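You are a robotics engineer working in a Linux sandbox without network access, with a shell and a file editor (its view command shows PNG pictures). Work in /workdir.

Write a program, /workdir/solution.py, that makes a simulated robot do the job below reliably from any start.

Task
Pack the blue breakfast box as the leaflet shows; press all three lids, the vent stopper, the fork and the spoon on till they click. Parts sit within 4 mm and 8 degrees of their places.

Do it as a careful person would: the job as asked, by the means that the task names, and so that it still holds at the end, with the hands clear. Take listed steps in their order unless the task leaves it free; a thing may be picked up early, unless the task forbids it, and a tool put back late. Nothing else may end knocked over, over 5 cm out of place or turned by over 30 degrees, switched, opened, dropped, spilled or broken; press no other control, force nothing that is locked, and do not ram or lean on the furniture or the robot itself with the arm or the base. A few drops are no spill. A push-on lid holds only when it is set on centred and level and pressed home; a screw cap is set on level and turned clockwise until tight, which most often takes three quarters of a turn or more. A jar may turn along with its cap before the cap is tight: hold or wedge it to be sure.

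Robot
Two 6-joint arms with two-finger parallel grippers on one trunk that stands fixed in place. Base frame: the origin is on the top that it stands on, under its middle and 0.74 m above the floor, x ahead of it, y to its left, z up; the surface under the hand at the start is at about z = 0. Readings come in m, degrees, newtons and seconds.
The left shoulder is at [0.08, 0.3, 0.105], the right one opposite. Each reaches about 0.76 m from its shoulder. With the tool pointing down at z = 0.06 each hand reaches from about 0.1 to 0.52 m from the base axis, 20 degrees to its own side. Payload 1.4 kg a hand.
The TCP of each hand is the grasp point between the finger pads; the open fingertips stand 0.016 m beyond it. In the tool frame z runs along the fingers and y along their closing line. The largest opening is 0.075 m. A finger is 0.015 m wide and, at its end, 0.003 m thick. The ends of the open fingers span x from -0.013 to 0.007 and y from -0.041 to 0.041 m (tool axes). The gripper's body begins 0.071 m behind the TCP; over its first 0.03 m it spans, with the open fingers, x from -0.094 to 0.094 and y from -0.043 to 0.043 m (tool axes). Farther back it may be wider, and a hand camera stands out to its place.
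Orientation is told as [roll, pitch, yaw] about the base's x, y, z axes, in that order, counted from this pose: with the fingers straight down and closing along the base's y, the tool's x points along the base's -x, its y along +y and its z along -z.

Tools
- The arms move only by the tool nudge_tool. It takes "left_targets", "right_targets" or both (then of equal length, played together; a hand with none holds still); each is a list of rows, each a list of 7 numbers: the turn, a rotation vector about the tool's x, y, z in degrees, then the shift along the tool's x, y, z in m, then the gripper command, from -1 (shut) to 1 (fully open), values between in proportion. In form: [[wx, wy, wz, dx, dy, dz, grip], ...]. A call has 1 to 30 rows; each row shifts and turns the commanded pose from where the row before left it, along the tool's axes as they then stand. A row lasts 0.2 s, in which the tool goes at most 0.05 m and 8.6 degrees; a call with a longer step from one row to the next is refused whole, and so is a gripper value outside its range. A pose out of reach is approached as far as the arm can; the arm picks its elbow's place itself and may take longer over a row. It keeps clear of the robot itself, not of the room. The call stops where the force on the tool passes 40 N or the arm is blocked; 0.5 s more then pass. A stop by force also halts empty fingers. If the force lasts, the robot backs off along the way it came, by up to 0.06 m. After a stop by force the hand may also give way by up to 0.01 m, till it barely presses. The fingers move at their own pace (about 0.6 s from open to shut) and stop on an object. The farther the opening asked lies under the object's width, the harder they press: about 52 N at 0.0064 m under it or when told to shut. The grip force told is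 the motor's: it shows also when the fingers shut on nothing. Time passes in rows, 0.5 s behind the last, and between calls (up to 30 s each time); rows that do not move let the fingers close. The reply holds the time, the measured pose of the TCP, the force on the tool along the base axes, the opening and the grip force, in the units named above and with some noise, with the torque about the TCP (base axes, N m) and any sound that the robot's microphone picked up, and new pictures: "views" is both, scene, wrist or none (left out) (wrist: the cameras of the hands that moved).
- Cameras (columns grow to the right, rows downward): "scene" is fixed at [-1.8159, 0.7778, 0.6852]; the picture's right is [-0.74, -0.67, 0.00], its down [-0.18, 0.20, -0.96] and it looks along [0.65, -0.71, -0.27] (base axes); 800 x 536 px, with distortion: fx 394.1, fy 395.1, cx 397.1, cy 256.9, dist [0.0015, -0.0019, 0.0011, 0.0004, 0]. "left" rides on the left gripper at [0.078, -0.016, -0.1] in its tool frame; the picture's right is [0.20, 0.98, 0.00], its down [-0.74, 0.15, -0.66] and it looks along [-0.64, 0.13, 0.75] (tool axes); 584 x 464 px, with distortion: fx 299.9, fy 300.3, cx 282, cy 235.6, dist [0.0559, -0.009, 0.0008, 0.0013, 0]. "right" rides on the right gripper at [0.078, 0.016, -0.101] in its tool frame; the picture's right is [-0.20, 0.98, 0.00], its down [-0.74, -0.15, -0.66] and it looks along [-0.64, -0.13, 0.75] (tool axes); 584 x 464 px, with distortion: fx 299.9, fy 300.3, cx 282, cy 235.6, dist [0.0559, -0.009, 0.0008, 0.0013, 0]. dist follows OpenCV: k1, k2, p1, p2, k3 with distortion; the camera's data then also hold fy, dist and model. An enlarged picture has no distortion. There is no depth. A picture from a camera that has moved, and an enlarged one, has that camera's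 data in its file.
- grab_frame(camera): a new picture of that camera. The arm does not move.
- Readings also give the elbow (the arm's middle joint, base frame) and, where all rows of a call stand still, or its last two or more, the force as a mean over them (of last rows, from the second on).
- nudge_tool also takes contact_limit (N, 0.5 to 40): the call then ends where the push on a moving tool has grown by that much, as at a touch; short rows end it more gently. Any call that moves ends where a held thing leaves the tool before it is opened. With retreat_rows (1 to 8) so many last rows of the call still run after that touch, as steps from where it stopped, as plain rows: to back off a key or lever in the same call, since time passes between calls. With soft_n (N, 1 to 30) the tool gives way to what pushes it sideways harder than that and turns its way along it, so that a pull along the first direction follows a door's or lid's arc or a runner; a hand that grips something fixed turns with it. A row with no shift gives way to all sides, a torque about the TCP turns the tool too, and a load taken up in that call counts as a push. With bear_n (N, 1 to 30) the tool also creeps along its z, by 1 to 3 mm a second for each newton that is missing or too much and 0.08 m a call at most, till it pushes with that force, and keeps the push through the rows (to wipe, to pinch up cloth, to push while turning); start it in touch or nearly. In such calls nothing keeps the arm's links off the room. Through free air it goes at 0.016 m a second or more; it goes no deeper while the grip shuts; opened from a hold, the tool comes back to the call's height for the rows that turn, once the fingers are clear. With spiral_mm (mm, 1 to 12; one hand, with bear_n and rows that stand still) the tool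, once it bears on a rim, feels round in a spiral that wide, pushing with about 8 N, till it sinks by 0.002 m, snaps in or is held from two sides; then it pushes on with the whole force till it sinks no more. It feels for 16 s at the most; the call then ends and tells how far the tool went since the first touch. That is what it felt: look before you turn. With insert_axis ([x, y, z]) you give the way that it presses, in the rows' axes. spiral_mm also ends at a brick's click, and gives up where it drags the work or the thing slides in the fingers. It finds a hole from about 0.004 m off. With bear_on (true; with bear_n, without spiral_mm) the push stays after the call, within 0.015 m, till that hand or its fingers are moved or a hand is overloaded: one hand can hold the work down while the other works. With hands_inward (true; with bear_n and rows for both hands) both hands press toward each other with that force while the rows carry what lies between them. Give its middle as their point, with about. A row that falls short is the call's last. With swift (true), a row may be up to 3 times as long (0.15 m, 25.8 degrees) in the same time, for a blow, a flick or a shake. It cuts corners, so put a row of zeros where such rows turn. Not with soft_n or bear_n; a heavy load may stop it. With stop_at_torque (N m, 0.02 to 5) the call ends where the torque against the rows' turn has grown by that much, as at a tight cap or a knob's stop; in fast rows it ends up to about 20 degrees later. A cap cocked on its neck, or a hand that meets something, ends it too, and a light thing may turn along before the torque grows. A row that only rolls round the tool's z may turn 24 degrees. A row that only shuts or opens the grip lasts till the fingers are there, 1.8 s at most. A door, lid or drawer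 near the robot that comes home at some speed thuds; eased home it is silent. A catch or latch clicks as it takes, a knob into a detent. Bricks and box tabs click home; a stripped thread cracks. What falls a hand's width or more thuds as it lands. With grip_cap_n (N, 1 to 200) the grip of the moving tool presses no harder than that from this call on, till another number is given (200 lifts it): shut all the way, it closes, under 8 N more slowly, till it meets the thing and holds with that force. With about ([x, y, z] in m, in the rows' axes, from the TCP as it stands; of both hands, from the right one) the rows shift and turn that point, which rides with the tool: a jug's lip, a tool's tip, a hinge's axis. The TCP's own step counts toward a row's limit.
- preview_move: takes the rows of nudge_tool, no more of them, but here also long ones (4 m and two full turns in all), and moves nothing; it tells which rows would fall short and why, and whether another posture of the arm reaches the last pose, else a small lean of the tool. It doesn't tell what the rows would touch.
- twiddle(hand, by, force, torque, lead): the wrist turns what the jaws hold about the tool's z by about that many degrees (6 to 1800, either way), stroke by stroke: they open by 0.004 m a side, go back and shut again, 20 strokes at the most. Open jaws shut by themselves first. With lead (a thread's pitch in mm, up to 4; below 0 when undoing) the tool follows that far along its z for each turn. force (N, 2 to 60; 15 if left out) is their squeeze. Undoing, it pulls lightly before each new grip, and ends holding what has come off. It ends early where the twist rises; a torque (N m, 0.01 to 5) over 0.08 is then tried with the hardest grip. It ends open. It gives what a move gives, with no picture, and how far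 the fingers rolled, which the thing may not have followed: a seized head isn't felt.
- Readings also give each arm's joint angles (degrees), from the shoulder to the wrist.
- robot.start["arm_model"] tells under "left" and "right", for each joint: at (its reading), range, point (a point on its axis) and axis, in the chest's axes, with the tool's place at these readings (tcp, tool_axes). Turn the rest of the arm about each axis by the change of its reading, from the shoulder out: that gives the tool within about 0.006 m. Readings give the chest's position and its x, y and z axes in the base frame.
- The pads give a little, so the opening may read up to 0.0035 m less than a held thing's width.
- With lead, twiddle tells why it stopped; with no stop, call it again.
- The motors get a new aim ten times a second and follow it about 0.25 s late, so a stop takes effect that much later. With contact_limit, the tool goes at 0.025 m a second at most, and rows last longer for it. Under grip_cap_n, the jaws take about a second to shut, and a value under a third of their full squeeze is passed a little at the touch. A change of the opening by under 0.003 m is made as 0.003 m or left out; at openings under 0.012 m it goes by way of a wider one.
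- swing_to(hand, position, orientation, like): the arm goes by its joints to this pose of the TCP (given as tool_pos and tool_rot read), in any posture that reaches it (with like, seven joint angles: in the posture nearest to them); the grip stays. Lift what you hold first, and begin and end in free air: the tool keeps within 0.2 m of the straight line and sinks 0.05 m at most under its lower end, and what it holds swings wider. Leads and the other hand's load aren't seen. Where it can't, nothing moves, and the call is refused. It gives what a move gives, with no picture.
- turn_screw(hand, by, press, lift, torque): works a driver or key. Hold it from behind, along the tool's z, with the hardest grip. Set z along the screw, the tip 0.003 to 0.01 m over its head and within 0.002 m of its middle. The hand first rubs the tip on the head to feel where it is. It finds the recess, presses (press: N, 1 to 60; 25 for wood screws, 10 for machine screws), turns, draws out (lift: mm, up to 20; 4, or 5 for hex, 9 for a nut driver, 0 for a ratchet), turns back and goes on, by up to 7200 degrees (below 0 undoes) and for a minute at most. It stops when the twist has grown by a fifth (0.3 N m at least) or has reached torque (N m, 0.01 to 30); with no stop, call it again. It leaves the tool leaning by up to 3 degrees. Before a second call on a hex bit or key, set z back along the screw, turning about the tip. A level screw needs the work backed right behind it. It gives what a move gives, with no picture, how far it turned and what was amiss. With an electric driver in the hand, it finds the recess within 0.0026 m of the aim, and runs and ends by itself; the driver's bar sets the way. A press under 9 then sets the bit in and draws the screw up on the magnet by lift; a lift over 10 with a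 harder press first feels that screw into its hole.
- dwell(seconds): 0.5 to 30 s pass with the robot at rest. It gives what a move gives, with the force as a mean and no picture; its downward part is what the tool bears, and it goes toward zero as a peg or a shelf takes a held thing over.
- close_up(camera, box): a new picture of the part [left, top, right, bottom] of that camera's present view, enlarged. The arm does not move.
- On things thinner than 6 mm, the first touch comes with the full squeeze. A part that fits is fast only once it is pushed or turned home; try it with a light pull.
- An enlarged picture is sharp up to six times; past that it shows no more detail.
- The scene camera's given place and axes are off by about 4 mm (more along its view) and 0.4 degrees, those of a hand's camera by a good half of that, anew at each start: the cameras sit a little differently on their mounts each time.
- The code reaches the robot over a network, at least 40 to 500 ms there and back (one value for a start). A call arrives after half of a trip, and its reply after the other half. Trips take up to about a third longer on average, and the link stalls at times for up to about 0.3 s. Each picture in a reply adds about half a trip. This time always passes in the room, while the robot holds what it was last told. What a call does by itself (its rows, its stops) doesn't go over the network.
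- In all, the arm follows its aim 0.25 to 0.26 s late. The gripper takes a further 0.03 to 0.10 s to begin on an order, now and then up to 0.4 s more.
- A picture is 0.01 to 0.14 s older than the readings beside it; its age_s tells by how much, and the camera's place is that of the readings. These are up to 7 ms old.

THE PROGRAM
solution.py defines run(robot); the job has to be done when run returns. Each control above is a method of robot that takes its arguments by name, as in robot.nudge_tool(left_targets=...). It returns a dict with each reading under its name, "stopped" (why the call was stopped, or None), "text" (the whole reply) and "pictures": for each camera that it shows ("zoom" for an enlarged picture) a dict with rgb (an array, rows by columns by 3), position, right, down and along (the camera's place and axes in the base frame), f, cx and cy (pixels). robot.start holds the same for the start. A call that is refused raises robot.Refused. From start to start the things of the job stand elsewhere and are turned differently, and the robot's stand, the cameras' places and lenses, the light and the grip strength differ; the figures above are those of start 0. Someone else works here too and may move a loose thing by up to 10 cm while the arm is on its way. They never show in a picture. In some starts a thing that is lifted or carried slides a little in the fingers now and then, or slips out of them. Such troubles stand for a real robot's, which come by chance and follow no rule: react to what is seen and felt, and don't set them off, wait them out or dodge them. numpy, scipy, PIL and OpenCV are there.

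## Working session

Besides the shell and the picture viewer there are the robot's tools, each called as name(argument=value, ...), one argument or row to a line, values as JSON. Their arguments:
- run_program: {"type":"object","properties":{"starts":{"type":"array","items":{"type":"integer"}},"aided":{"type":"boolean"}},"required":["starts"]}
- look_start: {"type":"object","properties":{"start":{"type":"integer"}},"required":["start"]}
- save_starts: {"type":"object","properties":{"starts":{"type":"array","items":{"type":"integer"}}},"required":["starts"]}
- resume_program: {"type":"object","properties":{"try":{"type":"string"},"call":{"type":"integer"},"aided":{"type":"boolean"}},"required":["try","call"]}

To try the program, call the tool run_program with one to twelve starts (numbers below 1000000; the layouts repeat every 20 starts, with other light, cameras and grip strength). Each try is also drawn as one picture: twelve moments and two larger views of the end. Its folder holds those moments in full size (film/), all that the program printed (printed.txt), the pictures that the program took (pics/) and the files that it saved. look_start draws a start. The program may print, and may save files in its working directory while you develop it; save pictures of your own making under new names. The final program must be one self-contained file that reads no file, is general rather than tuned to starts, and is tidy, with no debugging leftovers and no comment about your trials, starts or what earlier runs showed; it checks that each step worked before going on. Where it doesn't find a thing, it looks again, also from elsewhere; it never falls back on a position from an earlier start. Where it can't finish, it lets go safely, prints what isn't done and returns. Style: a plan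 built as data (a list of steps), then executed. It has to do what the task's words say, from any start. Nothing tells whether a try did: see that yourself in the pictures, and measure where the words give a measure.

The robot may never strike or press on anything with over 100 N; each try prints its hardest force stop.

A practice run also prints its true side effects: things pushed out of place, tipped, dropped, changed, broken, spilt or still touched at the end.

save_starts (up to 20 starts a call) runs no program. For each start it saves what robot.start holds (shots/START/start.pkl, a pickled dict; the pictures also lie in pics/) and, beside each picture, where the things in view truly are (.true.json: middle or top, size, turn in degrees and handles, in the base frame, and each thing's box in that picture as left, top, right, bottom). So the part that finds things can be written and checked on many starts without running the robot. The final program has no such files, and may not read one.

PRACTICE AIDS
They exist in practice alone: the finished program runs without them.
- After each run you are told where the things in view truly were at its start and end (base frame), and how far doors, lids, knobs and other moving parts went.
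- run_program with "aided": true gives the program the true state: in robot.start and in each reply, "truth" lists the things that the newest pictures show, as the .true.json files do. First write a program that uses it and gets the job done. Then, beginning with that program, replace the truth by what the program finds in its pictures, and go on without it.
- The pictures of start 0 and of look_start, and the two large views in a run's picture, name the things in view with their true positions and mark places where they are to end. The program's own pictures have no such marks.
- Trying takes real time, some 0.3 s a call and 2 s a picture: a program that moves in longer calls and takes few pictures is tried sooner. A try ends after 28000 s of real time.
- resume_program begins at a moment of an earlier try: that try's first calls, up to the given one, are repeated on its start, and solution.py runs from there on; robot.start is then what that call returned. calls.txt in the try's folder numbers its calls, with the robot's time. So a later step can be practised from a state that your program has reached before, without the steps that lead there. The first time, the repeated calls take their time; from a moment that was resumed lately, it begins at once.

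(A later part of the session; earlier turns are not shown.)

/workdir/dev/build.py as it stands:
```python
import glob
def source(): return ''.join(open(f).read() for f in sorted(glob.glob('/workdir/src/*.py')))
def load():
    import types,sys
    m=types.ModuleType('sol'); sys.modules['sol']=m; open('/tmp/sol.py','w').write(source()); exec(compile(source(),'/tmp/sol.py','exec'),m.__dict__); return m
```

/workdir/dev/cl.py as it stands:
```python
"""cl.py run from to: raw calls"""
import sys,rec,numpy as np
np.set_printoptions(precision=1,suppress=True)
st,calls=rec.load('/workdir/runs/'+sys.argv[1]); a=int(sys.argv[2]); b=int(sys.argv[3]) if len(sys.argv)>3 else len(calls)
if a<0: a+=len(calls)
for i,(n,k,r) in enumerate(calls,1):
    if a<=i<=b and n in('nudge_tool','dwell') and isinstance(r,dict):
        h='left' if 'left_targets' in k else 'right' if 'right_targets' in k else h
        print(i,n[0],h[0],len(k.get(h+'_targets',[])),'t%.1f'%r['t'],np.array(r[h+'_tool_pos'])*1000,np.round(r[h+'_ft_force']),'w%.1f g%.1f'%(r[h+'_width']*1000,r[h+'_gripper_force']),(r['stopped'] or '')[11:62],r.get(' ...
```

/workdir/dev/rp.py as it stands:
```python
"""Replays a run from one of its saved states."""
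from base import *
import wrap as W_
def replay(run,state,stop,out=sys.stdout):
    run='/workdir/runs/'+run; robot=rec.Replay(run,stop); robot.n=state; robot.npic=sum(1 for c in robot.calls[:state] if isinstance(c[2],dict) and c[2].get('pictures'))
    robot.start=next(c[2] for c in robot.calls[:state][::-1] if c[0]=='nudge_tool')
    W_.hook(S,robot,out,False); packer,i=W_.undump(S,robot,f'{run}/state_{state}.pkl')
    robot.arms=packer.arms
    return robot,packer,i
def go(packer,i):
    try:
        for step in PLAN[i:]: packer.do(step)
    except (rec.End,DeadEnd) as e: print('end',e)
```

```bash
cd /workdir; cat src/j_skills.py; cat src/k_plan.py
```

```text
# -------------------------------------------------------------------- skills

SURVEY = np.radians([(8, 16, 83, 79, -33, 97), (7, -33, 125, 79, -36, 90), (-30, -24, 127, 75, -36, 87),
                     (-86, -48, 129, 73, -40, 91), (-25, -45, 127, 69, 36, -98), (-14, 6, 80, 79, 39, -93),
                     (22, -6, 87, 80, 36, -85), (108, -47, 128, 66, 36, -100)])
QUARTERS = block((0.15, 0.4), (0.05, 0.45), [0.02])
PARK = np.radians([65, -3, 85, 84, 0, 0])
TRIALS = [(0, 0, 15), (0, 8, 8), (0, -8, 8), *product((0, 3, -3), (0, 3, -3), [3])]


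def note(*words):
    pass


def corners(shape, T):
    return apply(T, block(*zip(shape.low, shape.high)))


def stray(shape, T, seat):
    """How far a part at T is off its seat: the most that any of its corners is aside, and its height."""
    turned = inverse(seat) @ T
    off = corners(shape, turned) - corners(shape, np.eye(4)) if shape.radius > 0.035 else turned[None, :3, 3]
    return norm(off[:, :2]).max(), off[:, 2].mean()


class Packer:
    """Carries out the steps with both arms."""

    def __init__(self, robot):
        self.arms = [Arm(robot, hand) for hand in MIRROR]
        self.world = World(THINGS)

    def other(self, arm):
        return self.arms[arm is self.arms[0]]

    def obstacles(self, arm):
        return self.world.shapes(arm.held) + self.other(arm).shapes()

    def travel(self, arm, q, alone=True):
        """Moves an arm to a posture, as a rule after parking the other one."""
        if arm.margin(q) < -10 * DEG:
            raise Setback('a pose is out of reach')
        if alone:
            self.park(self.other(arm))
        if np.abs(q - arm.q).max() > 1 * DEG:
            stopped = arm.follow(arm.route(q, self.obstacles(arm)))
            if stopped:
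                arm.rise(HOVER / 2)
                raise Setback(stopped)
        if alone and norm(arm.tool[:3, 3] - arm.model.tool(q)[:3, 3]) > 25 * MM:
            raise Setback('the arm fell short')

    def park(self, arm):
        if np.abs(PARK * MIRROR[arm.hand] - arm.q).max() > 5 * DEG:
            self.travel(arm, PARK * MIRROR[arm.hand], alone=False)

    def survey(self):
        """Looks over the table with each arm, calibrates the arms, and finds the things."""
        sets = []
        for arm in self.arms:
            sets.append([])
            for q in SURVEY * MIRROR[arm.hand]:
                arm.follow(np.linspace(arm.q, q, int(np.abs(q - arm.q).max() / 0.1) + 2)[1:])
                sets[-1].append(arm.look())
        calibrate(sets)
        self.world.fixtures = [(POLE, self.arms[0].model.foot)] + [
            (FOOT, arm.model.foot @ shift(*arm.model.chain.base[:2])) for arm in self.arms]
        self.world.survey(sum(sets, []))

    def vantages(self, arm, point, slant, distance, avoid=(), demerit=None):
        """Up to three postures, best first, in which the camera sees the point at about this slant and distance."""
        q, cameras = arm.stances
        away = cameras[:, :3, 3] - point
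        local = -np.einsum('nji,nj->ni', cameras[:, :3, :3], away)
        aside = norm((local[:, :2] / local[:, 2:].clip(1e-3) - [0, -0.42]) / [0.3, 0.17])
        cost = (aside ** 4 + ((np.arccos(unit(away)[:, 2]) - slant) / (12 * DEG)) ** 2
                + (3 * np.log(norm(away) / distance)) ** 2 + 0.5 * np.abs(q - arm.q).max(1))
        other = self.other(arm).shapes() + list(avoid)
        middles = [apply(T, shape.middle)[0] for shape, T in other]
        cost += 12 * ramp(cdist(cameras[:, :3, 3], middles).min(1), 0.28, 0.15)
        best = np.argsort(cost)[:200 if demerit else 60]
        room = np.minimum(gaps(arm.skin(q[best], OPEN), self.world.shapes(), 0.05) + 0.03,
                          gaps(arm.skin(q[best], OPEN), other, 0.08, table=False))
        found = []
        for _, i in sorted((cost[i] + 40 * (0.08 - gap) + (demerit(cameras[i, :3, 3]) if demerit else 0), i)
                           for i, gap in zip(best, room) if gap > 0.05):
            if len(found) < 3 and all(norm(away[i] - away[j]) > 0.1 for j in found):
                found.append(i)
        return list(q[found])

    def guess(self, thing, slack=3.0):
        tilted = thing.kind.tilts(thing.pose).min() > 2 * DEG and not thing.parent
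        colour = self.world.tint(thing, thing.pose)
        return Guess(thing.kind.shape, colour, thing.pose, doubt(4 if tilted else 0.3, slack, slack, 1))

    def accept(self, thing, guess):
        """Takes a measured pose over if the fit was good; gives its match, or else 0."""
        note('sight', thing.name, twist(shift(*-thing.middle) @ guess.pose @ inverse(thing.pose) @ shift(*thing.middle)), guess)
        good = merit(guess) > 0.3 and (guess.match > 0.55 or guess.shape.radius < 0.1)
        if good and thing.kind.shape.radius > 0.1:
            self.world.move(thing, guess.pose)
        elif good:
            thing.pose = guess.pose
        return good * guess.match

    def sight(self, thing, views, slacks=(3, 10)):
        """Measures a thing near where it should be, farther out if it fits badly there; gives 0 if it is not there."""
        guesses = []
        for slack in slacks:
            if not guesses or guesses[-1].match < 0.92:
                guesses.append(self.guess(thing, slack))
                fit(views, guesses[-1:], self.world.screens(thing), min(slack + 2, thing.kind.reach) * MM)
        return self.accept(thing, max(guesses, key=lambda guess: merit(guess) + 0.03 * (guess is guesses[0])))

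    def examine(self, thing):
        """Looks at a part closely from several sides, to tell how it lies; tells whether it is there."""
        arm = min((arm for arm in self.arms if not arm.held), key=lambda arm: arm.reach_to(thing.middle))
        arm.opening, views, screens = OPEN, [], self.world.screens(thing)

        def demerit(eye):
            hidden = any(shape.hides_at(T, eye, thing.middle, 5 * MM)[0] for shape, T in screens)
            return 10 * hidden + sum(8 * (unit(eye - thing.middle) @ unit(v.eye - thing.middle)) ** 6 for v in views)

        for _ in range(3):
            for q in self.vantages(arm, thing.middle, 45 * DEG, 0.22, demerit=demerit)[:1]:
                self.travel(arm, q)
                views.append(arm.look(corners(thing.kind.shape, thing.pose)))
        guess = self.world.orient(thing, views)
        if merit(guess) > 0.35:
            thing.pose, thing.doubtful = self.world.way_round(thing, guess.pose, views), False
        return not thing.doubtful

    def find(self, thing):
        """Looks for a thing that is not where it was, from more and more places."""
        note('find', thing.name)
        views, refuted = [], []
        last = np.r_[(0.3, 0) if thing.pose is None else thing.middle[:2], 0.02]
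        arms = sorted((arm for arm in self.arms if not arm.held), key=lambda arm: arm.reach_to(last))
        rounds = [(arms[0], last)] + [(arm, None) for arm in arms]
        rounds += [(arm, point * [1, MIRROR[arm.hand][0], 1]) for arm in arms for point in QUARTERS]
        for arm, point in rounds:
            arm.opening = OPEN
            for q in SURVEY * MIRROR[arm.hand] if point is None else self.vantages(arm, point, 20 * DEG, 0.3):
                self.travel(arm, q)
                views.append(arm.look())
                before, alone = thing.pose, len(self.world.family(thing)) == 1
                while len(views) > 1 and self.world.search([thing], views, refuted):
                    note('found', thing.pose[:3, 3] * 1000, lean_of(thing.pose) / DEG)
                    thing.doubtful = alone and thing.kind.portable
                    if not thing.doubtful or self.examine(thing):
                        thing.lost = False
                        return
                    refuted.append(thing.middle)
                    thing.pose = before
        raise DeadEnd(f'the {thing.name} is not to be seen')

    def tightness(self, arm, T):
        """Asks the robot about a tool pose that is close to its own body."""
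        if not arm.cramped(T):
            return 0
        self.park(self.other(arm))
        return arm.tightness(T)

    def plan(self, thing, goals, rise, failed, direct=True):
        """The next carry of a part, unlike those that failed; unless direct, it ends on a free spot."""
        planner = Planner(self.world, self.arms, thing, goals, rise)
        for carry in failed:
            planner.avoid(carry)
        carry = planner.choose(self.tightness, direct)
        note('carry', thing.name, carry and (carry.arm.hand, round(float(carry.cost), 1), 'relay' * carry.relay, *(int(np.arccos(-(T @ carry.hold)[2, 2]) / DEG + 0.5) for T in (carry.start, carry.seat))))
        return carry

    def pick(self, carry, thing):
        """Closes in on a part, sighting it on the way, and grips it."""
        arm, box = carry.arm, self.world['box']
        marks = [thing.parent.base] if thing.parent else [thing]
        if not thing.parent and self.world.over_box(thing.middle) and not self.world['box lid'].parent:
            marks.insert(0, box)
        aside, tool = carry.start[:3, 3] - thing.pose[:3, 3], carry.start @ carry.hold
        arm.opening, thing.pose = OPEN, shift(*-aside) @ carry.start
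        top = max(apply(t.pose, t.kind.shape.corners)[:, 2].max() for t in [thing] + marks)
        clear = top - (tool @ TIPS)[2, 3] + 10 * MM
        self.travel(arm, arm.model.joints(arm.above(tool, max(HOVER * ramp(tool[2, 0], -0.8, -0.4), clear + 15 * MM))))
        for low in (False, True):
            view = arm.look()
            for mark in marks:
                if not self.sight(mark, [view]):
                    arm.rise(HOVER * low)
                    mark.lost = True
                    raise Setback(f'the {mark.name} is not where it was')
            tool = shift(*aside) @ thing.pose @ carry.hold
            arm.opening = arm.roomiest(tool, carry.width + 2 * norm(aside), self.world.shapes(thing))
            if not low:
                arm.plumb(shift(z=clear) @ tool, 8 * MM, grip_cap_n=thing.kind.squeeze)
        left = arm.lower(tool, clear - 6 * MM)
        note('down', left * 1000, twist(inverse(tool) @ arm.tool), aside * 1000)
        if left > 4 * MM:
            arm.rise(HOVER)
            raise Setback(f'the fingers did not get round the {thing.name}')
        if not arm.clasp(thing.kind, tool, carry.width):
            arm.grip(max(arm.reading('width') + 5 * MM, carry.width + 2 * PLAY))
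            arm.rise(HOVER)
            thing.lost, thing.parent = True, None
            raise Setback(f'the {thing.name} is not in the hand')
        self.world.take(thing)
        arm.held, arm.in_hand, arm.gripped = thing, inverse(carry.hold), carry.width
        arm.in_hand[[0, 2], 3] = (inverse(arm.tool) @ thing.pose)[[0, 2], 3]

    def let_go(self, arm, rise):
        thing, arm.held = arm.held, None
        thing.pose = arm.tool @ arm.in_hand
        arm.grip(arm.roomiest(arm.tool, arm.gripped, self.world.shapes(thing)))
        arm.rise(rise)

    def post_watcher(self, arm, T):
        """Puts the other hand's camera where it sees the held part from a new side, with the tool at T."""
        watcher, shape = self.other(arm), arm.held.kind.shape
        points = apply(T @ arm.in_hand, shape.points[::1 + len(shape.points) // 60])
        middle, hand = points.mean(0), hand_shapes(T, arm.gripped) + [(BRACKET, T)]
        own = unit((T @ arm.model.mount)[:3, 3] - middle)

        def demerit(eye):
            hidden = np.any([part.hides_at(at, eye, points, 3 * MM * (part is PALM)) for part, at in hand], axis=0)
            return 8 * hidden.mean() + 4 * (unit(eye - middle) @ own).clip(0) ** 4

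        slant = (40 if shape is BOX_LID else 55) * DEG
        for q in self.vantages(watcher, middle, slant, 0.38, arm.shapes(arm.model.joints(T)), demerit)[:1]:
            watcher.opening = OPEN
            self.travel(watcher, q, alone=False)
            return watcher

    def watch(self, watcher, mark, *others):
        """The watcher's view, set right by a mark whose pose is known; None if the mark does not show."""
        holder = self.other(watcher)
        view = watcher.look(np.vstack([corners(t.kind.shape, t.pose) for t in (mark, *others)]))
        view.load = [(shape, T) for shape, T in holder.shapes() if shape is not holder.held.kind.shape]
        fits = []
        for x, y, reach in TRIALS:
            if all(guess.match < 0.85 for guess, _ in fits):
                guess, moved = self.guess(mark, 0.1), copy(view)
                guess.doubt /= 5
                moved.place(view.camera @ shift(x * MM, y * MM))
                fit([moved], [guess], self.world.screens(mark), reach * MM, [moved])
                fits.append((guess, moved))
        guess, moved = max(fits, key=lambda pair: merit(pair[0]))
        note('watcher', mark.name, twist(shift(*-mark.middle) @ moved.camera @ inverse(view.camera) @ shift(*mark.middle)), *[g for g, _ in fits])
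        return moved if guess.match > 0.55 and merit(guess) > 0.4 else None

    def peek(self, arm, base, watcher):
        """Draws the held part away for a moment; gives the pose of what it hid, as seen from the watcher."""
        q = arm.q
        self.travel(arm, arm.lifted(q, 0.7), alone=False)
        view = watcher and self.watch(watcher, base)
        base.lost = not view
        if base.lost:
            raise Setback(f'the {base.name} is not where it was')
        self.travel(arm, q, alone=False)
        return inverse(view.camera) @ base.pose

    def measure_held(self, arm, views, others, free):
        """Fits the held part, along with other guesses; unless free, it is taken to sit in the hand as it did."""
        thing, tool = arm.held, views[0].tool
        screens = [(shape, T) for shape, T in self.world.screens(thing) if all(shape is not g.shape for g in others)]
        shape = sandwich(round(arm.reading('width') / MM + 0.5)) if thing.kind.shape is SANDWICH else thing.kind.shape
        sway = thing.kind.sway * DEG
        firm = np.r_[0.5 * DEG, 0.3 * sway, 0.5 * DEG, 2 * MM, 0.7 * MM, 1.5 * MM]
        held = Guess(shape, self.world.tint(thing, thing.pose), tool @ arm.in_hand, firm if free else firm / 5, tool)
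        fit(views, others + [held], screens, (5 if free else 3) * MM, views[1:])
        note('held', thing.name, twist(inverse(tool) @ held.pose @ inverse(arm.in_hand)), held)
        if free and held.match < 0.85:
            unsure = np.r_[0.7 * DEG, sway, 0.7 * DEG, 6 * MM, 0.7 * MM, 6 * MM]
            slides = [Guess(shape, held.colour, tool @ shift(z=z * MM) @ spin(1, angle) @ arm.in_hand, unsure, tool)
                      for z, angle in product((3, 10), (-sway, 0, sway))]
            for slid in slides:
                fit(views, [slid], screens + [(g.shape, g.pose) for g in others], 6 * MM)
            held = max([held] + slides, key=lambda guess: merit(guess) + 0.1 * (guess is held))
            note('slid?', twist(inverse(tool) @ held.pose @ inverse(arm.in_hand)), held)
        if merit(held) > 0.35:
            thing.pose, arm.in_hand = held.pose, inverse(tool) @ held.pose

    def line_up(self, arm, parent, watcher, hidden, free):
        """Measures the held part and what it goes to, with both cameras; tells whether that is still there.

        hidden is the pose from peek, if the part hides what it goes to.
        """
        thing, base, views = arm.held, parent.base, [arm.look()]
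        if hidden is None:
            self.sight(base, views)
            views += filter(None, [watcher and self.watch(watcher, base, thing)])
            fixed = self.guess(base)
            self.measure_held(arm, views, [fixed], free)
            base.lost = not self.accept(base, fixed)
        else:
            self.measure_held(arm, views, [], free)
            views += filter(None, [self.watch(watcher, thing)])
            if len(views) > 1:
                self.measure_held(arm, views, [], False)
                self.world.move(base, views[1].camera @ hidden)
        if free and parent is not base and not base.lost:
            self.sight(parent, views, [1])
            note('onto', ('truth', parent, parent.pose, self.world['box']))
        note('at', ('truth', thing, thing.pose, self.world['box']))
        return not base.lost

    def put(self, carry, step):
        """Lowers the held part into its seat, presses it home if it clicks, and lets go; tells whether it went in."""
        arm, thing, parent = carry.arm, carry.arm.held, self.world[step.into]
        clear, meet, seat = step.clear * MM, step.meet * MM, inverse(parent.pose) @ carry.seat

        def above(height=0):
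            return shift(z=height) @ parent.pose @ seat @ inverse(arm.in_hand)

        def look(free):
            if not self.line_up(arm, parent, watcher, hidden, free):
                arm.rise(clear + 30 * MM - arm.height_over(above()))
                raise Setback(f'the {parent.base.name} is not where it was')

        self.travel(arm, arm.model.joints(above(clear + 15 * MM)))
        watcher = self.post_watcher(arm, above(meet))
        arm.grip(arm.opening)
        arm.snapped = False
        for _ in range(3):
            hidden = self.peek(arm, parent, watcher) if thing.kind.shape is BOX_LID else None
            look(True)
            arm.lower(above(meet + 9 * MM), clear - meet - 6 * MM)
            look(meet > 0)
            arm.lower(above(), meet + 6 * MM, meet + 3 * MM)
            self.line_up(arm, parent, watcher, hidden, False)
            parent.base.lost = False
            aside, high = stray(thing.kind.shape, thing.pose, parent.pose @ seat)
            note('down', aside * 1000, high * 1000, arm.height_over(above()) * 1000)
            if step.clicks and not arm.snapped and aside < 2.5 * MM and high < meet + 2.5 * MM:
                arm.press()
                note('pressed', arm.snapped, twist(inverse(above()) @ arm.tool))
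            if arm.snapped if step.clicks else aside < 4 * MM and high < 3.5 * MM:
                self.let_go(arm, clear + 10 * MM)
                thing.join(parent, step.pose)
                return True
            arm.rise(clear + 15 * MM - high)
        return False

    def set_down(self, carry):
        """Lays the held part on a free spot."""
        arm, thing = carry.arm, carry.arm.held
        self.travel(arm, arm.model.joints(arm.above(carry.seat @ inverse(arm.in_hand), HOVER * 0.75)))
        arm.lower(carry.seat @ inverse(arm.in_hand), 5 * MM)
        self.let_go(arm, HOVER)
        thing.pose, thing.doubtful = carry.seat, lean_of(carry.start) > 30 * DEG

    def inspect(self, thing):
        """Looks down on a part that was put in, until it matches well; gives the seat nearest to it."""
        base, sightings = thing.base, []
        arm = min(self.arms, key=lambda arm: arm.reach_to(thing.middle) + norm(arm.tool[:3, 3] - thing.middle) / 4)
        self.park(self.other(arm))
        arm.opening = OPEN
        for q in self.vantages(arm, thing.middle, 5 * DEG, 0.23):
            self.travel(arm, q)
            views = [arm.look()]
            if not self.sight(base, views):
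                continue
            if base is thing:
                return thing.pose
            seat = min(alike(thing.kind, base.pose @ thing.seat), key=lambda T: norm(rotvec(inverse(T) @ thing.pose)))
            thing.pose = shift(*(thing.pose - seat)[:2, 3]) @ seat
            if match := self.sight(thing, views):
                note('seated', twist(inverse(seat) @ thing.pose), ('truth', thing, thing.pose, self.world['box']))
                sightings.append((match, inverse(base.pose) @ thing.pose, inverse(base.pose) @ seat))
                if match > 0.85:
                    break
        if not sightings:
            thing.lost, thing.parent = True, None
            raise Setback(f'the {thing.name} is not in its place')
        thing.pose, seat = base.pose @ max(sightings, key=lambda sighting: sighting[0])[1:]
        return seat

    def adjust(self, thing, seat, failed):
        """Takes a part that is a little off its seat and shifts it there; tells whether there was room for that."""
        carry = self.plan(thing, alike(thing.kind, seat), HOVER, failed)
        if not carry:
            return False
        arm, parent = carry.arm, thing.parent
        offset = inverse(thing.pose) @ seat
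        offset = shift(*offset[:2, 3]) @ spin(2, yaw_of(offset) * bool(thing.kind.period))
        offset = inverse(carry.start) @ thing.pose @ offset @ inverse(thing.pose) @ carry.start
        self.pick(carry, thing)
        goal = thing.pose @ offset @ inverse(arm.in_hand)
        arm.rise(4 * MM)
        arm.lower(goal, 2.5 * MM)
        self.let_go(arm, HOVER)
        thing.parent = parent
        return True

    def in_place(self, step, failed):
        """Whether a part that was put in is where it belongs; if not, it is shifted there."""
        thing = self.world[step.part]
        seat = self.inspect(thing)
        off = twist(inverse(seat) @ thing.pose)
        aside, askew = norm(off[3:5]), abs(off[2]) * bool(thing.kind.period)
        if aside < step.play * MM and askew < 4 * DEG:
            return True
        if not step.loose:
            thing.parent = None
        elif not self.adjust(thing, seat, failed):
            if aside < 4 * MM and askew < 8 * DEG:
                return True
            raise DeadEnd(f'there is no room to shift the {thing.name}')
        return False

    def do(self, step):
        """Carries out a step, trying again after setbacks."""
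        thing, parent = self.world[step.part], self.world[step.into]
        failed, refused, stuck = [], False, False
        for _ in range(16):
            carry = None
            try:
                for other in self.world.things.values():
                    if other.lost:
                        self.find(other)
                held = any(arm.held for arm in self.arms)
                goals, rise = alike(thing.kind, parent.pose @ step.pose), (step.clear + 15) * MM
                aside, high = min(stray(thing.kind.shape, thing.pose, goal) for goal in goals)
                if step.loose and not step.clicks and not held and aside < 10 * MM and abs(high) < 3 * MM:
                    thing.join(parent, step.pose)
                if thing.parent:
                    if self.in_place(step, failed):
                        return
                    continue
                if thing.doubtful and not held and not self.examine(thing):
                    thing.lost = True
                    continue
                carry = refused and held and self.plan(thing, goals, rise, failed, direct=False)
                carry = carry or self.plan(thing, goals, rise, failed)
                if not carry and (held or stuck):
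                    raise DeadEnd(f'no hand can take the {thing.name} to its place')
                if not carry:
                    thing.lost = stuck = True
                    continue
                if not held:
                    self.pick(carry, thing)
                    if thing.kind.shut:
                        carry.arm.rise(14 * MM, 0.7 * MM)
                    carry.arm.rise(HOVER - 14 * MM * bool(thing.kind.shut))
                if carry.relay:
                    self.set_down(carry)
                    thing.doubtful |= refused
                refused = not carry.relay and not self.put(carry, step)
            except Setback as setback:
                note('setback', setback)
                if carry and not thing.lost and not carry.arm.held:
                    failed.append(carry)
        raise DeadEnd(f'the {thing.name} does not go into its place')

    def finish(self):
        """Lays down what a hand still holds, and takes the hands away."""
        for arm in sorted(self.arms, key=lambda arm: not arm.held):
            try:
                if arm.held:
                    carry = self.plan(arm.held, arm.held.pose[None], HOVER, [], False)
                    if carry:
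                        self.set_down(carry)
                    else:
                        arm.lower(shift(z=-arm.height_over(np.eye(4))) @ arm.tool)
                        self.let_go(arm, HOVER)
                self.park(arm)
            except Setback as setback:
                print(f'The {arm.hand} arm could not be put away: {setback}.')


# ---------------------------------------------------------------------- plan

@dataclass
class Step:
    """Seats a part in another; the seat is x, y, z in mm and a turn in degrees.

    clear, meet: how far above its seat it is clear of everything, and first meets what takes it, in mm.
    play: how far aside it may be seen afterwards, in mm.
    loose: whether it can be shifted about afterwards.
    """
    part: str
    into: str
    seat: tuple
    clear: float
    meet: float
    play: float
    loose: bool = False
    clicks: bool = False

    @property
    def pose(self):
        return shift(*np.array(self.seat[:3]) * MM) @ spin(2, self.seat[3] * DEG)


THINGS = [
    ('leaflet', 'leaflet', 'white'), ('one board', 'board', 'grey'), ('other board', 'board', 'grey'),
    ('box', 'box', 'blue'), ('box lid', 'box lid', 'pale'),
    ('long divider', 'long divider', 'pale'), ('short divider', 'short divider', 'pale'),
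    ('first sandwich', 'sandwich', 'toast'), ('second sandwich', 'sandwich', 'toast'),
    ('red pot', 'pot', 'red'), ('red pot lid', 'pot lid', 'red'),
    ('green pot', 'pot', 'green'), ('green pot lid', 'pot lid', 'green'),
    ('stopper', 'stopper', 'orange'), ('fork', 'fork', 'orange'), ('spoon', 'spoon', 'orange'),
]

FILLING = [
    Step('long divider', 'box', (20.1, 0, 4, 0), 52, 50, 3.5),
    Step('short divider', 'box', (57.5, 0, 4, 90), 52, 50, 3.5),
    Step('red pot', 'box', (58, -30.5, 4, 0), 52, 0, 2.9, loose=True),
    Step('green pot', 'box', (58, 30.5, 4, 0), 52, 0, 2.9, loose=True),
    Step('red pot lid', 'red pot', (0, 0, 28, 0), 25, 8, 2.3, loose=True, clicks=True),
    Step('green pot lid', 'green pot', (0, 0, 28, 0), 25, 8, 2.3, loose=True, clicks=True),
    Step('first sandwich', 'box', (-37.5, -27, 5, 0), 51, 0, 2.5, loose=True),
    Step('second sandwich', 'box', (-37.5, 27, 5, 0), 51, 0, 2.5, loose=True),
]
# A step whose part is already in only checks it, and shifts it back if need be.
LAST_LOOK = [replace(step, play=3) for step in FILLING[4:7]]
CLOSING = [
    Step('box lid', 'box', (0, 0, 48.3, 0), 15, 9, 5, clicks=True),
    Step('stopper', 'box lid', (74, 0, 6, 0), 25, 5, 5, clicks=True),
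    Step('fork', 'box lid', (0, -43, 15, 0), 20, 7, 5, clicks=True),
    Step('spoon', 'box lid', (0, 43, 15, 0), 20, 7, 5, clicks=True),
]
PLAN = FILLING + LAST_LOOK + CLOSING


def run(robot):
    """Executes the plan, and tells what is left of it if it has to stop."""
    packer, left = Packer(robot), list(PLAN)
    try:
        packer.survey()
        while left:
            packer.do(left[0])
            left.pop(0)
    except (DeadEnd, Setback, robot.Refused) as reason:
        parts = [step.part for step in left if step is left[0] or not packer.world[step.part].parent]
        print(f'Stopped, as {reason}. Not done:', ', '.join(dict.fromkeys(parts)))
    packer.finish()
```

```bash
cd /workdir; cat src/d_parts.py | sed -n 1,176p | grep -n -i "sandwich" ; ./py cl.py 083_start222 276 315 | cut -c1-260
```

```text
14:def sandwich(width):
53:SANDWICH = sandwich(43.3)
169:    'sandwich': Kind(SANDWICH, HALF, 5, 25, {UPRIGHT: [((x, 0, 21), 0, 43) for x in (0, -10, 10)]}, 2, 38, lean=8,
277 n r 16 t556.2 [ 169.1 -529.9  221.1] [ 0.  0. -3.] w74.7 g0.0  
278 n l 13 t559.6 [337.4 292.  106.1] [ 4. -0.  1.] w74.7 g0.0  
280 n l 5 t561.4 [340.7 293.5  70. ] [ 3. -0.  1.] w55.9 g0.0  
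282 n l 2 t562.6 [340.2 293.1  62. ] [1. 1. 1.] w55.9 g0.0  
283 n l 3 t563.8 [341.4 292.1  49.7] [0. 1. 2.] w55.9 g0.0  
284 n l 1 t565.4 [341.4 292.   49. ] [0. 0. 0.] w40.3 g0.7  
285 n l 1 t566.2 [341.4 292.   49. ] [0. 0. 0.] w40.3 g1.4  
286 n l 20 t570.8 [341.8 293.1  61. ] [ 0. -0. -1.] w40.3 g1.1  
287 n l 4 t572.1 [341.8 293.8 106.4] [-1. -0. -2.] w40.3 g1.1  
288 n l 25 t577.9 [304.1  -3.3 114.1] [-2.  1. -0.] w40.3 g1.3  
289 n r 30 t586.1 [ 277.4 -322.1  190. ] [ 2. -2.  2.] w74.7 g0.0  
290 n r 6 t587.9 [ 274.7 -252.1  190.8] [1. 2. 1.] w74.7 g0.1  
291 n l 1 t588.7 [304.1  -3.3 114. ] [-1.  1. -1.] w40.3 g1.4  
294 n l 3 t590.9 [304.5  -4.1  98. ] [ 2. -4.  0.] w40.3 g1.3  
295 n l 9 t593.2 [305.5  -3.2  55.7] [ 1. -1.  1.] w40.3 g1.0  
298 n l 1 t594.7 [304.5  -4.7  50. ] [-3.  5. -1.] w40.3 g1.6  
299 n l 1 t595.5 [304.9  -5.3  49.9] [-0. -0. -0.] w40.3 g1.2  
300 n l 1 t596.3 [305.   -4.6  45. ] [ 1. -1.  1.] w40.3 g0.9  
303 n l 1 t598.1 [305.1  -4.9  45.1] [-2.  3.  0.] w47.0 g0.1  
304 n l 6 t599.9 [305.5  -5.1 105. ] [-5.  6. -3.] w47.0 g0.1  
305 n r 30 t606.5 [ 202.1 -495.5  213.7] [ 0. -1.  2.] w74.7 g0.1  
306 n r 6 t608.2 [ 170.  -532.6  215.8] [-1.  3. -3.] w74.7 g0.1  
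307 n l 11 t611.3 [275.9 -20.7 165.6] [ 1. -3.  2.] w75.1 g0.2  
309 n l 30 t618.2 [278.1   2.8 162.4] [-1.  0. -1.] w75.1 g0.0  
310 n l 6 t620.0 [304.3  -8.1 169.9] [-1.  1. -1.] w75.1 g0.1  
313 n l 30 t626.9 [252.5  32.8 225.4] [ 0.  3. -3.] w75.1 g0.0  
314 n l 4 t628.3 [246.1  21.  237.8] [-1.  1. -1.] w75.1 g0.1  
```

```bash
cd /workdir; cat dev/exp2.py; echo ------; cat dev/exp3.py; echo -----; cat dev/wid.py; echo ----; cat dev/wrap.py; ls runs | tail -30
```

```text
def mk(robot):
    hand='left' if robot.start['left_width']<0.07 else 'right'
    def go(w,dz=0,n=1,**k): return robot.nudge_tool(**{hand+'_targets':[[0,0,0,0,0,dz/1000/n,w/37.5-1]]*n},**k)
    return hand,go,lambda r:'%.1f/%.1f'%(r[hand+'_width']*1000,r[hand+'_gripper_force'])
def depth(robot):
    hand,go,f=mk(robot)
    for dz in (-6,3,3,3,3,3):
        r=go(50,dz); out=[]
        for i in range(5):
            go(49+i%4*2.7); out.append(f(go(0,grip_cap_n=2)))
        print('z%.1f'%(r[hand+'_tool_pos'][2]*1000),*out); go(50)
def trial(robot,protos,n):
    hand,go,f=mk(robot)
    for steps in protos:
        res=[]
        for i in range(n):
            go(49+i%4*2.7); robot.dwell(seconds=1); out=[]
            for w,cap in steps:
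                r=go(w,grip_cap_n=cap); out.append(r[hand+'_width']*1000)
                if out[-1]<39.3: break
            d=robot.dwell(seconds=3); out.append(d[hand+'_width']*1000)
            res.append('>'.join('%.1f'%w for j,w in enumerate(out) if j==0 or abs(w-out[j-1])>0.3)+'/%.1f'%d[hand+'_gripper_force'])
            if out[-1]<34.5: print(steps,*res); return
        print(steps,*res)
    go(49)
def full(robot,caps,n,ask=38,keep=2):
    hand,go,f=mk(robot); res=[]
    for i in range(n):
        go(49+i%4*2.7); robot.dwell(seconds=2); out=[]
        for cap in caps:
            r=go(ask,grip_cap_n=cap); out.append(r[hand+'_width']*1000)
            if out[-1]<39.3: break
        go(ask,grip_cap_n=keep)
        d=robot.dwell(seconds=2); out.append(d[hand+'_width']*1000)
        res.append('>'.join('%.1f'%w for j,w in enumerate(out) if j==0 or abs(w-out[j-1])>0.3)+('@%g'%cap)*(cap>2)+'/%.1f'%d[hand+'_gripper_force'])
        if d[hand+'_gripper_force']+0.8*(out[-1]-40)<-0.2: break
    print(len(res),*res)
    go(49)
def pics(robot):
    import cv2,numpy as np
    hand,go,f=mk(robot); ims=[]
    def snap(r):
        im=robot.close_up(camera=hand,box=[190,60,450,300])['pictures']['zoom']['rgb'][...,::-1].copy(); im=cv2.resize(im,(490,452),interpolation=cv2.INTER_AREA)
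        cv2.putText(im,f(r),(8,24),0,0.8,(0,255,255),2); ims.append(im)
    snap(go(50)); snap(go(38,grip_cap_n=2)); snap(go(38,grip_cap_n=4))
    cv2.imwrite('/workdir/v/%s.png'%hand,np.hstack(ims))
def vary(robot):
    import numpy as np
    hand,go,f=mk(robot)
    def mv(v): robot.nudge_tool(**{hand+'_targets':[[*v[:3],*(v[3:]/1000),0.45]]*1+[[0]*6+[0.45]]})
    go(54,grip_cap_n=2)
    for i,a in ((0,0),(0,3),(0,-3),(0,6),(0,-6),(1,7),(1,-7),(2,4),(2,-4),(3,6),(3,-6),(3,12),(3,-12),(5,-3),(5,4),(0,0)):
        v=np.zeros(6); v[i]=a; mv(v); out=[]
        for k in range(3):
            out.append(f(go(0,grip_cap_n=2))); go(50+2.2*k); robot.dwell(seconds=1)
        print('rx ry rz x y z'.split()[i],a,*out,end=' | '); mv(-v)
def small(robot,n,cap=4,wide=52):
    hand,go,f=mk(robot); res=[]
    for i in range(n):
        go(wide+i%4*1.3,grip_cap_n=2); robot.dwell(seconds=2); out=[]; ask=38
        r=go(38); out.append(f(r)); 
        for k in range(3):
            w=r[hand+'_width']*1000
            if w<39.6: break
            ask=w-3.2; r=go(ask,grip_cap_n=cap+0.5*k); out.append(f(r))
        go(ask,grip_cap_n=2)
        d=robot.dwell(seconds=2); out.append(f(d))
        res.append('>'.join(o.split('/')[0] for o in out[:-1])+'~'+out[-1])
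        if d[hand+'_gripper_force']+0.8*(d[hand+'_width']*1000-40)<-0.2: break
    print(len(res),*res)
    go(wide)
def lift(robot,asks,wide=57,step=-3,n=5):
    hand,go,f=mk(robot)
    for ask in asks:
        go(wide,grip_cap_n=2); out=[f(go(ask)),f(go(ask))]; t0=robot.dwell(seconds=0.5)['t']; k=0
        for i in range(n):
            r=go(ask,step); k+=1; out.append(f(r)+'!'*bool(r['stopped']))
            if r['stopped']: break
        else:
            for i in range(8):
                r=robot.dwell(seconds=3); out.append('.'+f(r))
                if r[hand+'_gripper_force']<0.6 or r[hand+'_width']<0.03: break
        print(ask,*out)
        if r[hand+'_gripper_force']<0.6 or r[hand+'_width']<0.03: go(wide)
        go(ask if r[hand+'_gripper_force']>0.6 and r[hand+'_width']>0.03 else wide,-step*k/3,1) if 0 else None
        w=ask if r[hand+'_gripper_force']>0.6 and r[hand+'_width']>0.03 else wide
        go(w,-step*k,3); go(wide)
def aims(robot,asks,n=24,cap=2):
    import numpy as np
    hand,go,f=mk(robot); rng=np.random.default_rng(1)
    def mv(v,w): return robot.nudge_tool(**{hand+'_targets':[[*v[:3],*(v[3:]/1000),w/37.5-1]]})
    for ask in asks:
        res=[]; fin=[]; last=np.zeros(6)
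        for i in range(n):
            w=50+rng.uniform(0,6); go(w,grip_cap_n=cap); v=np.array([rng.uniform(-3,3),0,rng.uniform(-2,2),0,0,0]); v[4]=v[0]*0.28; mv(v-last,w); last=v
            R=[go(ask),go(ask),robot.dwell(seconds=1)]; g=max(r[hand+'_gripper_force'] for r in R); W=[r[hand+'_width']*1000 for r in R]; fin.append((W[-1],R[-1][hand+'_gripper_force']))
            if g>5.5 or W[0]-W[-1]>1.5: res.append('>'.join(map(f,R)))
            if fin[-1][1]<0.5 and W[-1]<ask+0.2: print(ask,'DENT at',i,*res); return
        fin=np.array(fin); o=np.argsort(fin[:,0]); print(ask,'final',*['%.1f/%.1f'%tuple(fin[k]) for k in o[[0,n//4,n//2,3*n//4,-2,-1]]],'| odd',*res); go(52); mv(-last,52)
def posn(robot,asks,n=14,cap=200,roll=3):
    import numpy as np
    hand,go,f=mk(robot); rng=np.random.default_rng(1)
    def mv(v,w): return robot.nudge_tool(**{hand+'_targets':[[*v[:3],*(v[3:]/1000),w/37.5-1]]})
    for ask in asks:
        res=[]; last=np.zeros(6)
        for i in range(n):
            w=52; go(w,grip_cap_n=cap); v=np.array([rng.uniform(-roll,roll),0,rng.uniform(-2,2),0,0,0]); v[4]=v[0]*0.28; mv(v-last,w); last=v
            a=go(ask+6.6); b=go(ask+3.3); c=go(ask); d=go(ask,-14,6); e=robot.dwell(seconds=2) if not d['stopped'] else d
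            up=c[hand+'_tool_pos'][2]-e[hand+'_tool_pos'][2]; go(ask,-up*1000,3)
            res.append('%.0f,%s,%s'%(b[hand+'_gripper_force'],f(c),'%.1f'%e[hand+'_gripper_force']+'!'*bool(d['stopped'])))
            go(52); z=robot.dwell(seconds=0.5)[hand+'_tool_pos'][2]-robot.start[hand+'_tool_pos'][2]; go(52,z*1000)
        print(ask,*res); mv(-last,52)
def exact(robot,asks,n=40,roll=3,pre=46):
    import numpy as np
    hand,go,f=mk(robot); rng=np.random.default_rng(2)
    def mv(v,w): return robot.nudge_tool(**{hand+'_targets':[[*v[:3],*(v[3:]/1000),w/37.5-1]]})
    go(54,grip_cap_n=200)
    for ask in asks:
        res=[]; last=np.zeros(6); weak=0
        for i in range(n):
            v=np.array([rng.uniform(-roll,roll),0,rng.uniform(-2,2),0,0,0]); v[4]=v[0]*0.28; mv(v-last,54); last=v
            b=go(pre); c=go(ask); go(54); res.append((c[hand+'_gripper_force'],c[hand+'_width']*1000,b[hand+'_gripper_force']))
            weak=weak+1 if res[-1][0]<0.6 else 0
            if weak>2: break
        a=np.array(res); o=np.argsort(a[:,0]); m=len(a)
        print(ask,'n',m,*['%.1f/%.1f'%(a[k,1],a[k,0]) for k in o[[0,1,m//4,m//2,3*m//4,-4,-3,-2,-1]]],'pre',a[:,2].max(),'last',*['%.1f/%.1f'%(r[1],r[0]) for r in res[-5:]] if weak>2 else []); mv(-last,54)
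        if weak>2: return
------
import os; os.environ['OMP_NUM_THREADS']=os.environ['OPENBLAS_NUM_THREADS']='1'
import pickle,numpy as np,build,re
def run(robot):
    S=build.load(); arm=S.Arm(robot,'left'); ch=arm.model.chain; rng=np.random.default_rng(1); out=[]
    q0=ch.solve(S.read_pose(robot.start,'left'))
    while len(out)<900:
        p=rng.uniform([-0.03,0.08],[0.16,0.24])
        T=S.shift(*p,0.018)@S.spin(2,rng.uniform(-np.pi,np.pi))@S.DOWN@S.spin(0,rng.choice([0,0,rng.uniform(-.3,.3)]))@S.spin(1,rng.uniform(-0.9,0.9))
        J=ch.solve(np.array([S.shift(z=z)@T for z in (0.12,0.08,0.04,0)]))
        if (arm.margin(J)<0.02).any(): continue
        P=ch.forward(np.vstack([np.linspace(q0,arm.lifted(J[0],0.5),6),J]))
        g=rng.choice([1,0.4,-1.])
        rows=[arm.row(S.twist(s))[:6]+[g] for s in S.inverse(P[:-1])@P[1:]]
        try: t=robot.preview_move(left_targets=rows)['text']
        except robot.Refused as e: continue
        out.append((P,J,g,t))
    pickle.dump((out,ch.base),open('/workdir/dev/prev.pkl','wb'))
-----
"""wid.py RUN state stop: the best fitting width of the step's sandwich in each picture"""
from rp import *
import io
run,state,stop=sys.argv[1],int(sys.argv[2]),int(sys.argv[3])
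robot,packer,i=replay(run,state,stop,io.StringIO())
thing=packer.world[PLAN[i].part]
fit0=S.fit; seen=set(); ims=[]
def spy(views,guesses,screens=(),reach=10*MM,loose=(),hand=True):
    fit0(views,guesses,screens,reach,loose,hand)
    for g in guesses:
        if g.shape.radius>0.05 and g.shape.radius<0.06 and abs(g.shape.high[0]-0.0484)<1e-3 and robot.npic not in seen and norm(g.middle-thing.middle)<0.02:
            seen.add(robot.npic); res=[]
            for w in range(33,46):
                h=Guess(sandwich(w),g.colour,g.pose,doubt(0.3,2,3,1)); fit0(views[:1],[h],list(screens)+[(o.shape,o.pose) for o in guesses if o is not g],4*MM); res.append((h.match,w,h))
            print(robot.n,robot.npic,' '.join('%d:%.2f'%(w,m) for m,w,_ in res),flush=True)
            h=max(res,key=lambda r:r[0])[2]; ims.append(draw(views[0],[(h.shape,h.pose)],400,corners(h.shape,h.pose)))
S.fit=spy
try: packer.do(PLAN[i])
except (rec.End,DeadEnd) as e: print(e)
save(grid(ims,4))
----
"""Runs the built program with a log."""
import os; os.environ['OMP_NUM_THREADS']=os.environ['OPENBLAS_NUM_THREADS']='1'
import sys,time,traceback,pickle,numpy as np,cv2
cv2.setNumThreads(1)
import build,rec
np.set_printoptions(precision=1,suppress=True,linewidth=200)
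NAMES={'box':'breakfast box','first sandwich':'sandwich','second sandwich':'sandwich','red pot':'red dip pot','green pot':'green dip pot','stopper':'vent stopper'}
def wrap(angle,period=2*np.pi): return (angle+period/2)%period-period/2
def consts(S):
    out={n:v for n,v in vars(S).items() if isinstance(v,S.Shape)}; out.update({'K'+n:k for n,k in S.KINDS.items()}); return out
def dump(S,packer,robot,name):
    ids={id(v):n for n,v in consts(S).items()}; ids[id(robot)]='robot'
    class P(pickle.Pickler):
        def persistent_id(s,o):
            if isinstance(o,S.View): return 'none'
            if isinstance(o,tuple) and len(o)==2 and isinstance(o[1],np.ndarray) and o[1].size>1e5 and o[1].ndim==3: return 'none'
            if isinstance(o,dict) and 'pictures' in o: return 'reply'
            return ids.get(id(o))
    P(open(name,'wb')).dump(packer)
def undump(S,robot,name):
    c=consts(S); c.update(robot=robot,none=None,reply=robot.start)
    class U(pickle.Unpickler):
        def persistent_load(s,n): return c[n]
    out=U(open(name,'rb')).load()
    for a in out[0].arms:
        if a.__dict__.get('stances',0) is None: del a.__dict__['stances']
    return out
def hook(S,robot,f,states=True):
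    U=np.r_[[S.DEG]*3,[S.MM]*3]
    def fmt(w):
        if isinstance(w,S.Guess): return 'm%.2f s%.0f'%(w.match,w.seen*1000)
        if isinstance(w,np.ndarray) and w.shape==(6,): return '['+' '.join('%.1f'%x for x in w/U)+']'
        if isinstance(w,float): return '%.3g'%w
        if isinstance(w,tuple) and w and w[0]=='truth': return versus(*w[1:])
        return str(w)
    def true(thing,T):
        c=[t for t in robot.truth or [] if t['name'].endswith(NAMES.get(thing.name,thing.name))]
        return min(c,key=lambda t:S.norm(np.array(t['centre'])-T[:3,3])) if c else None
    def versus(thing,T,box):
        M=T@S.shift(*thing.kind.shape.middle); e=S.inverse(box.pose)@M; per=thing.kind.period
        out='est(%.1f %.1f %.1f %.1f)'%(*e[:3,3]*1000,wrap(S.yaw_of(e),per/1.999)/S.DEG if per else 0)
        a,b=true(thing,M),true(box,box.pose)
        if a and b:
            y=b['yaw']*S.DEG; y+=np.pi*(abs(wrap(y-S.yaw_of(box.pose)))>2)
            p=S.apply(S.inverse(S.shift(*b['centre'])@S.shift(z=-0.028)@S.spin(2,y)),np.array(a['centre']))[0]*1000
            out+=' true(%.1f %.1f %.1f %.0f t%.0f)'%(*p,wrap(a['yaw']-b['yaw'],90) if per else 0,a['tilt'])
        return out
    def note(*w): print('#%d/%d'%(robot.n,robot.npic),*map(fmt,w),file=f,flush=True)
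    S.note=note; send=S.Arm.send
    def logged(arm,rows,**o):
        r=send(arm,rows,**o); R=arm.reply; extra={k:v for k,v in R.items() if k not in('text','pictures','stopped','t','truth','stops so far') and not k.startswith(('left_','right_','chest','stopped in')) and 'joints allow' not in k and 'head pan' not in k}
        print('   .%d %s n%d'%(robot.n,arm.hand[0],len(rows)),' '.join('%s=%s'%(k[:4],v) for k,v in o.items() if k not in('touching','insert_axis')),np.array(arm.reading('tool_pos'))*1000,'F',np.array(arm.reading('ft_force')).round(),'w%.1f g%.0f'%(arm.reading('width')*1000,arm.reading('gripper_force')),(r or '').replace('stopped in ','').replace('the force on the tool ','')[:70],str(extra or '')[:300],file=f,flush=True)
        return r
    S.Arm.send=logged
    do=S.Packer.do
    def saved(packer,step):
        note('STEP',step.part)
        if states: dump(S,(packer,S.PLAN.index(step)),robot,'state_%d.pkl'%robot.n)
        return do(packer,step)
    S.Packer.do=saved
def run(robot):
    S=build.load(); open('source.py','w').write(build.source()); robot=rec.Rec(robot); f=open('log.txt','w'); hook(S,robot,f)
    try:
        if robot.start['t']>1:
            def off(l):
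                r=next(c[2] for c in rec.load('/workdir/runs/'+l[0])[1][:int(l[1])][::-1] if c[0]=='nudge_tool'); return sum(np.abs(np.subtract(r[k],robot.start[k])).sum() for k in ('left_tool_pos','right_tool_pos'))+abs(r['t']-robot.start['t'])*1e-3
            l=min((l.split() for l in open('/workdir/dev/resume.txt') if l.strip()),key=off); print(l,file=f)
            packer,i=undump(S,robot,'/workdir/runs/%s/state_%s.pkl'%(l[0],l[1]))
            if not hasattr(packer.world,'clutter'):
                W=packer.world; unknown=W.table*(1-W.bare)*(sum(S.footprint(*item) for item in W.shapes())==0); W.clutter=cv2.dilate(cv2.morphologyEx(unknown.astype(np.float32),cv2.MORPH_OPEN,np.ones((15,15))),np.ones((9,9)))
            S.PLAN[:]=S.PLAN[i:i+int(l[2])]; packer.survey=lambda:None
            S.Packer.__new__=staticmethod(lambda *a:packer); S.Packer.__init__=lambda *a:None; S.Packer.survey=lambda s:None; del packer.survey
        S.run(robot)
    except Exception: traceback.print_exc(file=f); f.flush(); print(traceback.format_exc()[-300:])
078_start206
078_start207
078_start209
079_start135
079_start202
079_start206
079_start210
079_start211
079_start212
079_start213
079_start214
079_start215
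079_start216
079_start217
079_start218
080_start206
081_start215
082_start218
083_start219
083_start220
083_start221
083_start222
083_start223
083_start224
083_start225
083_start226
083_start227
083_start228
083_start229
083_start235
```

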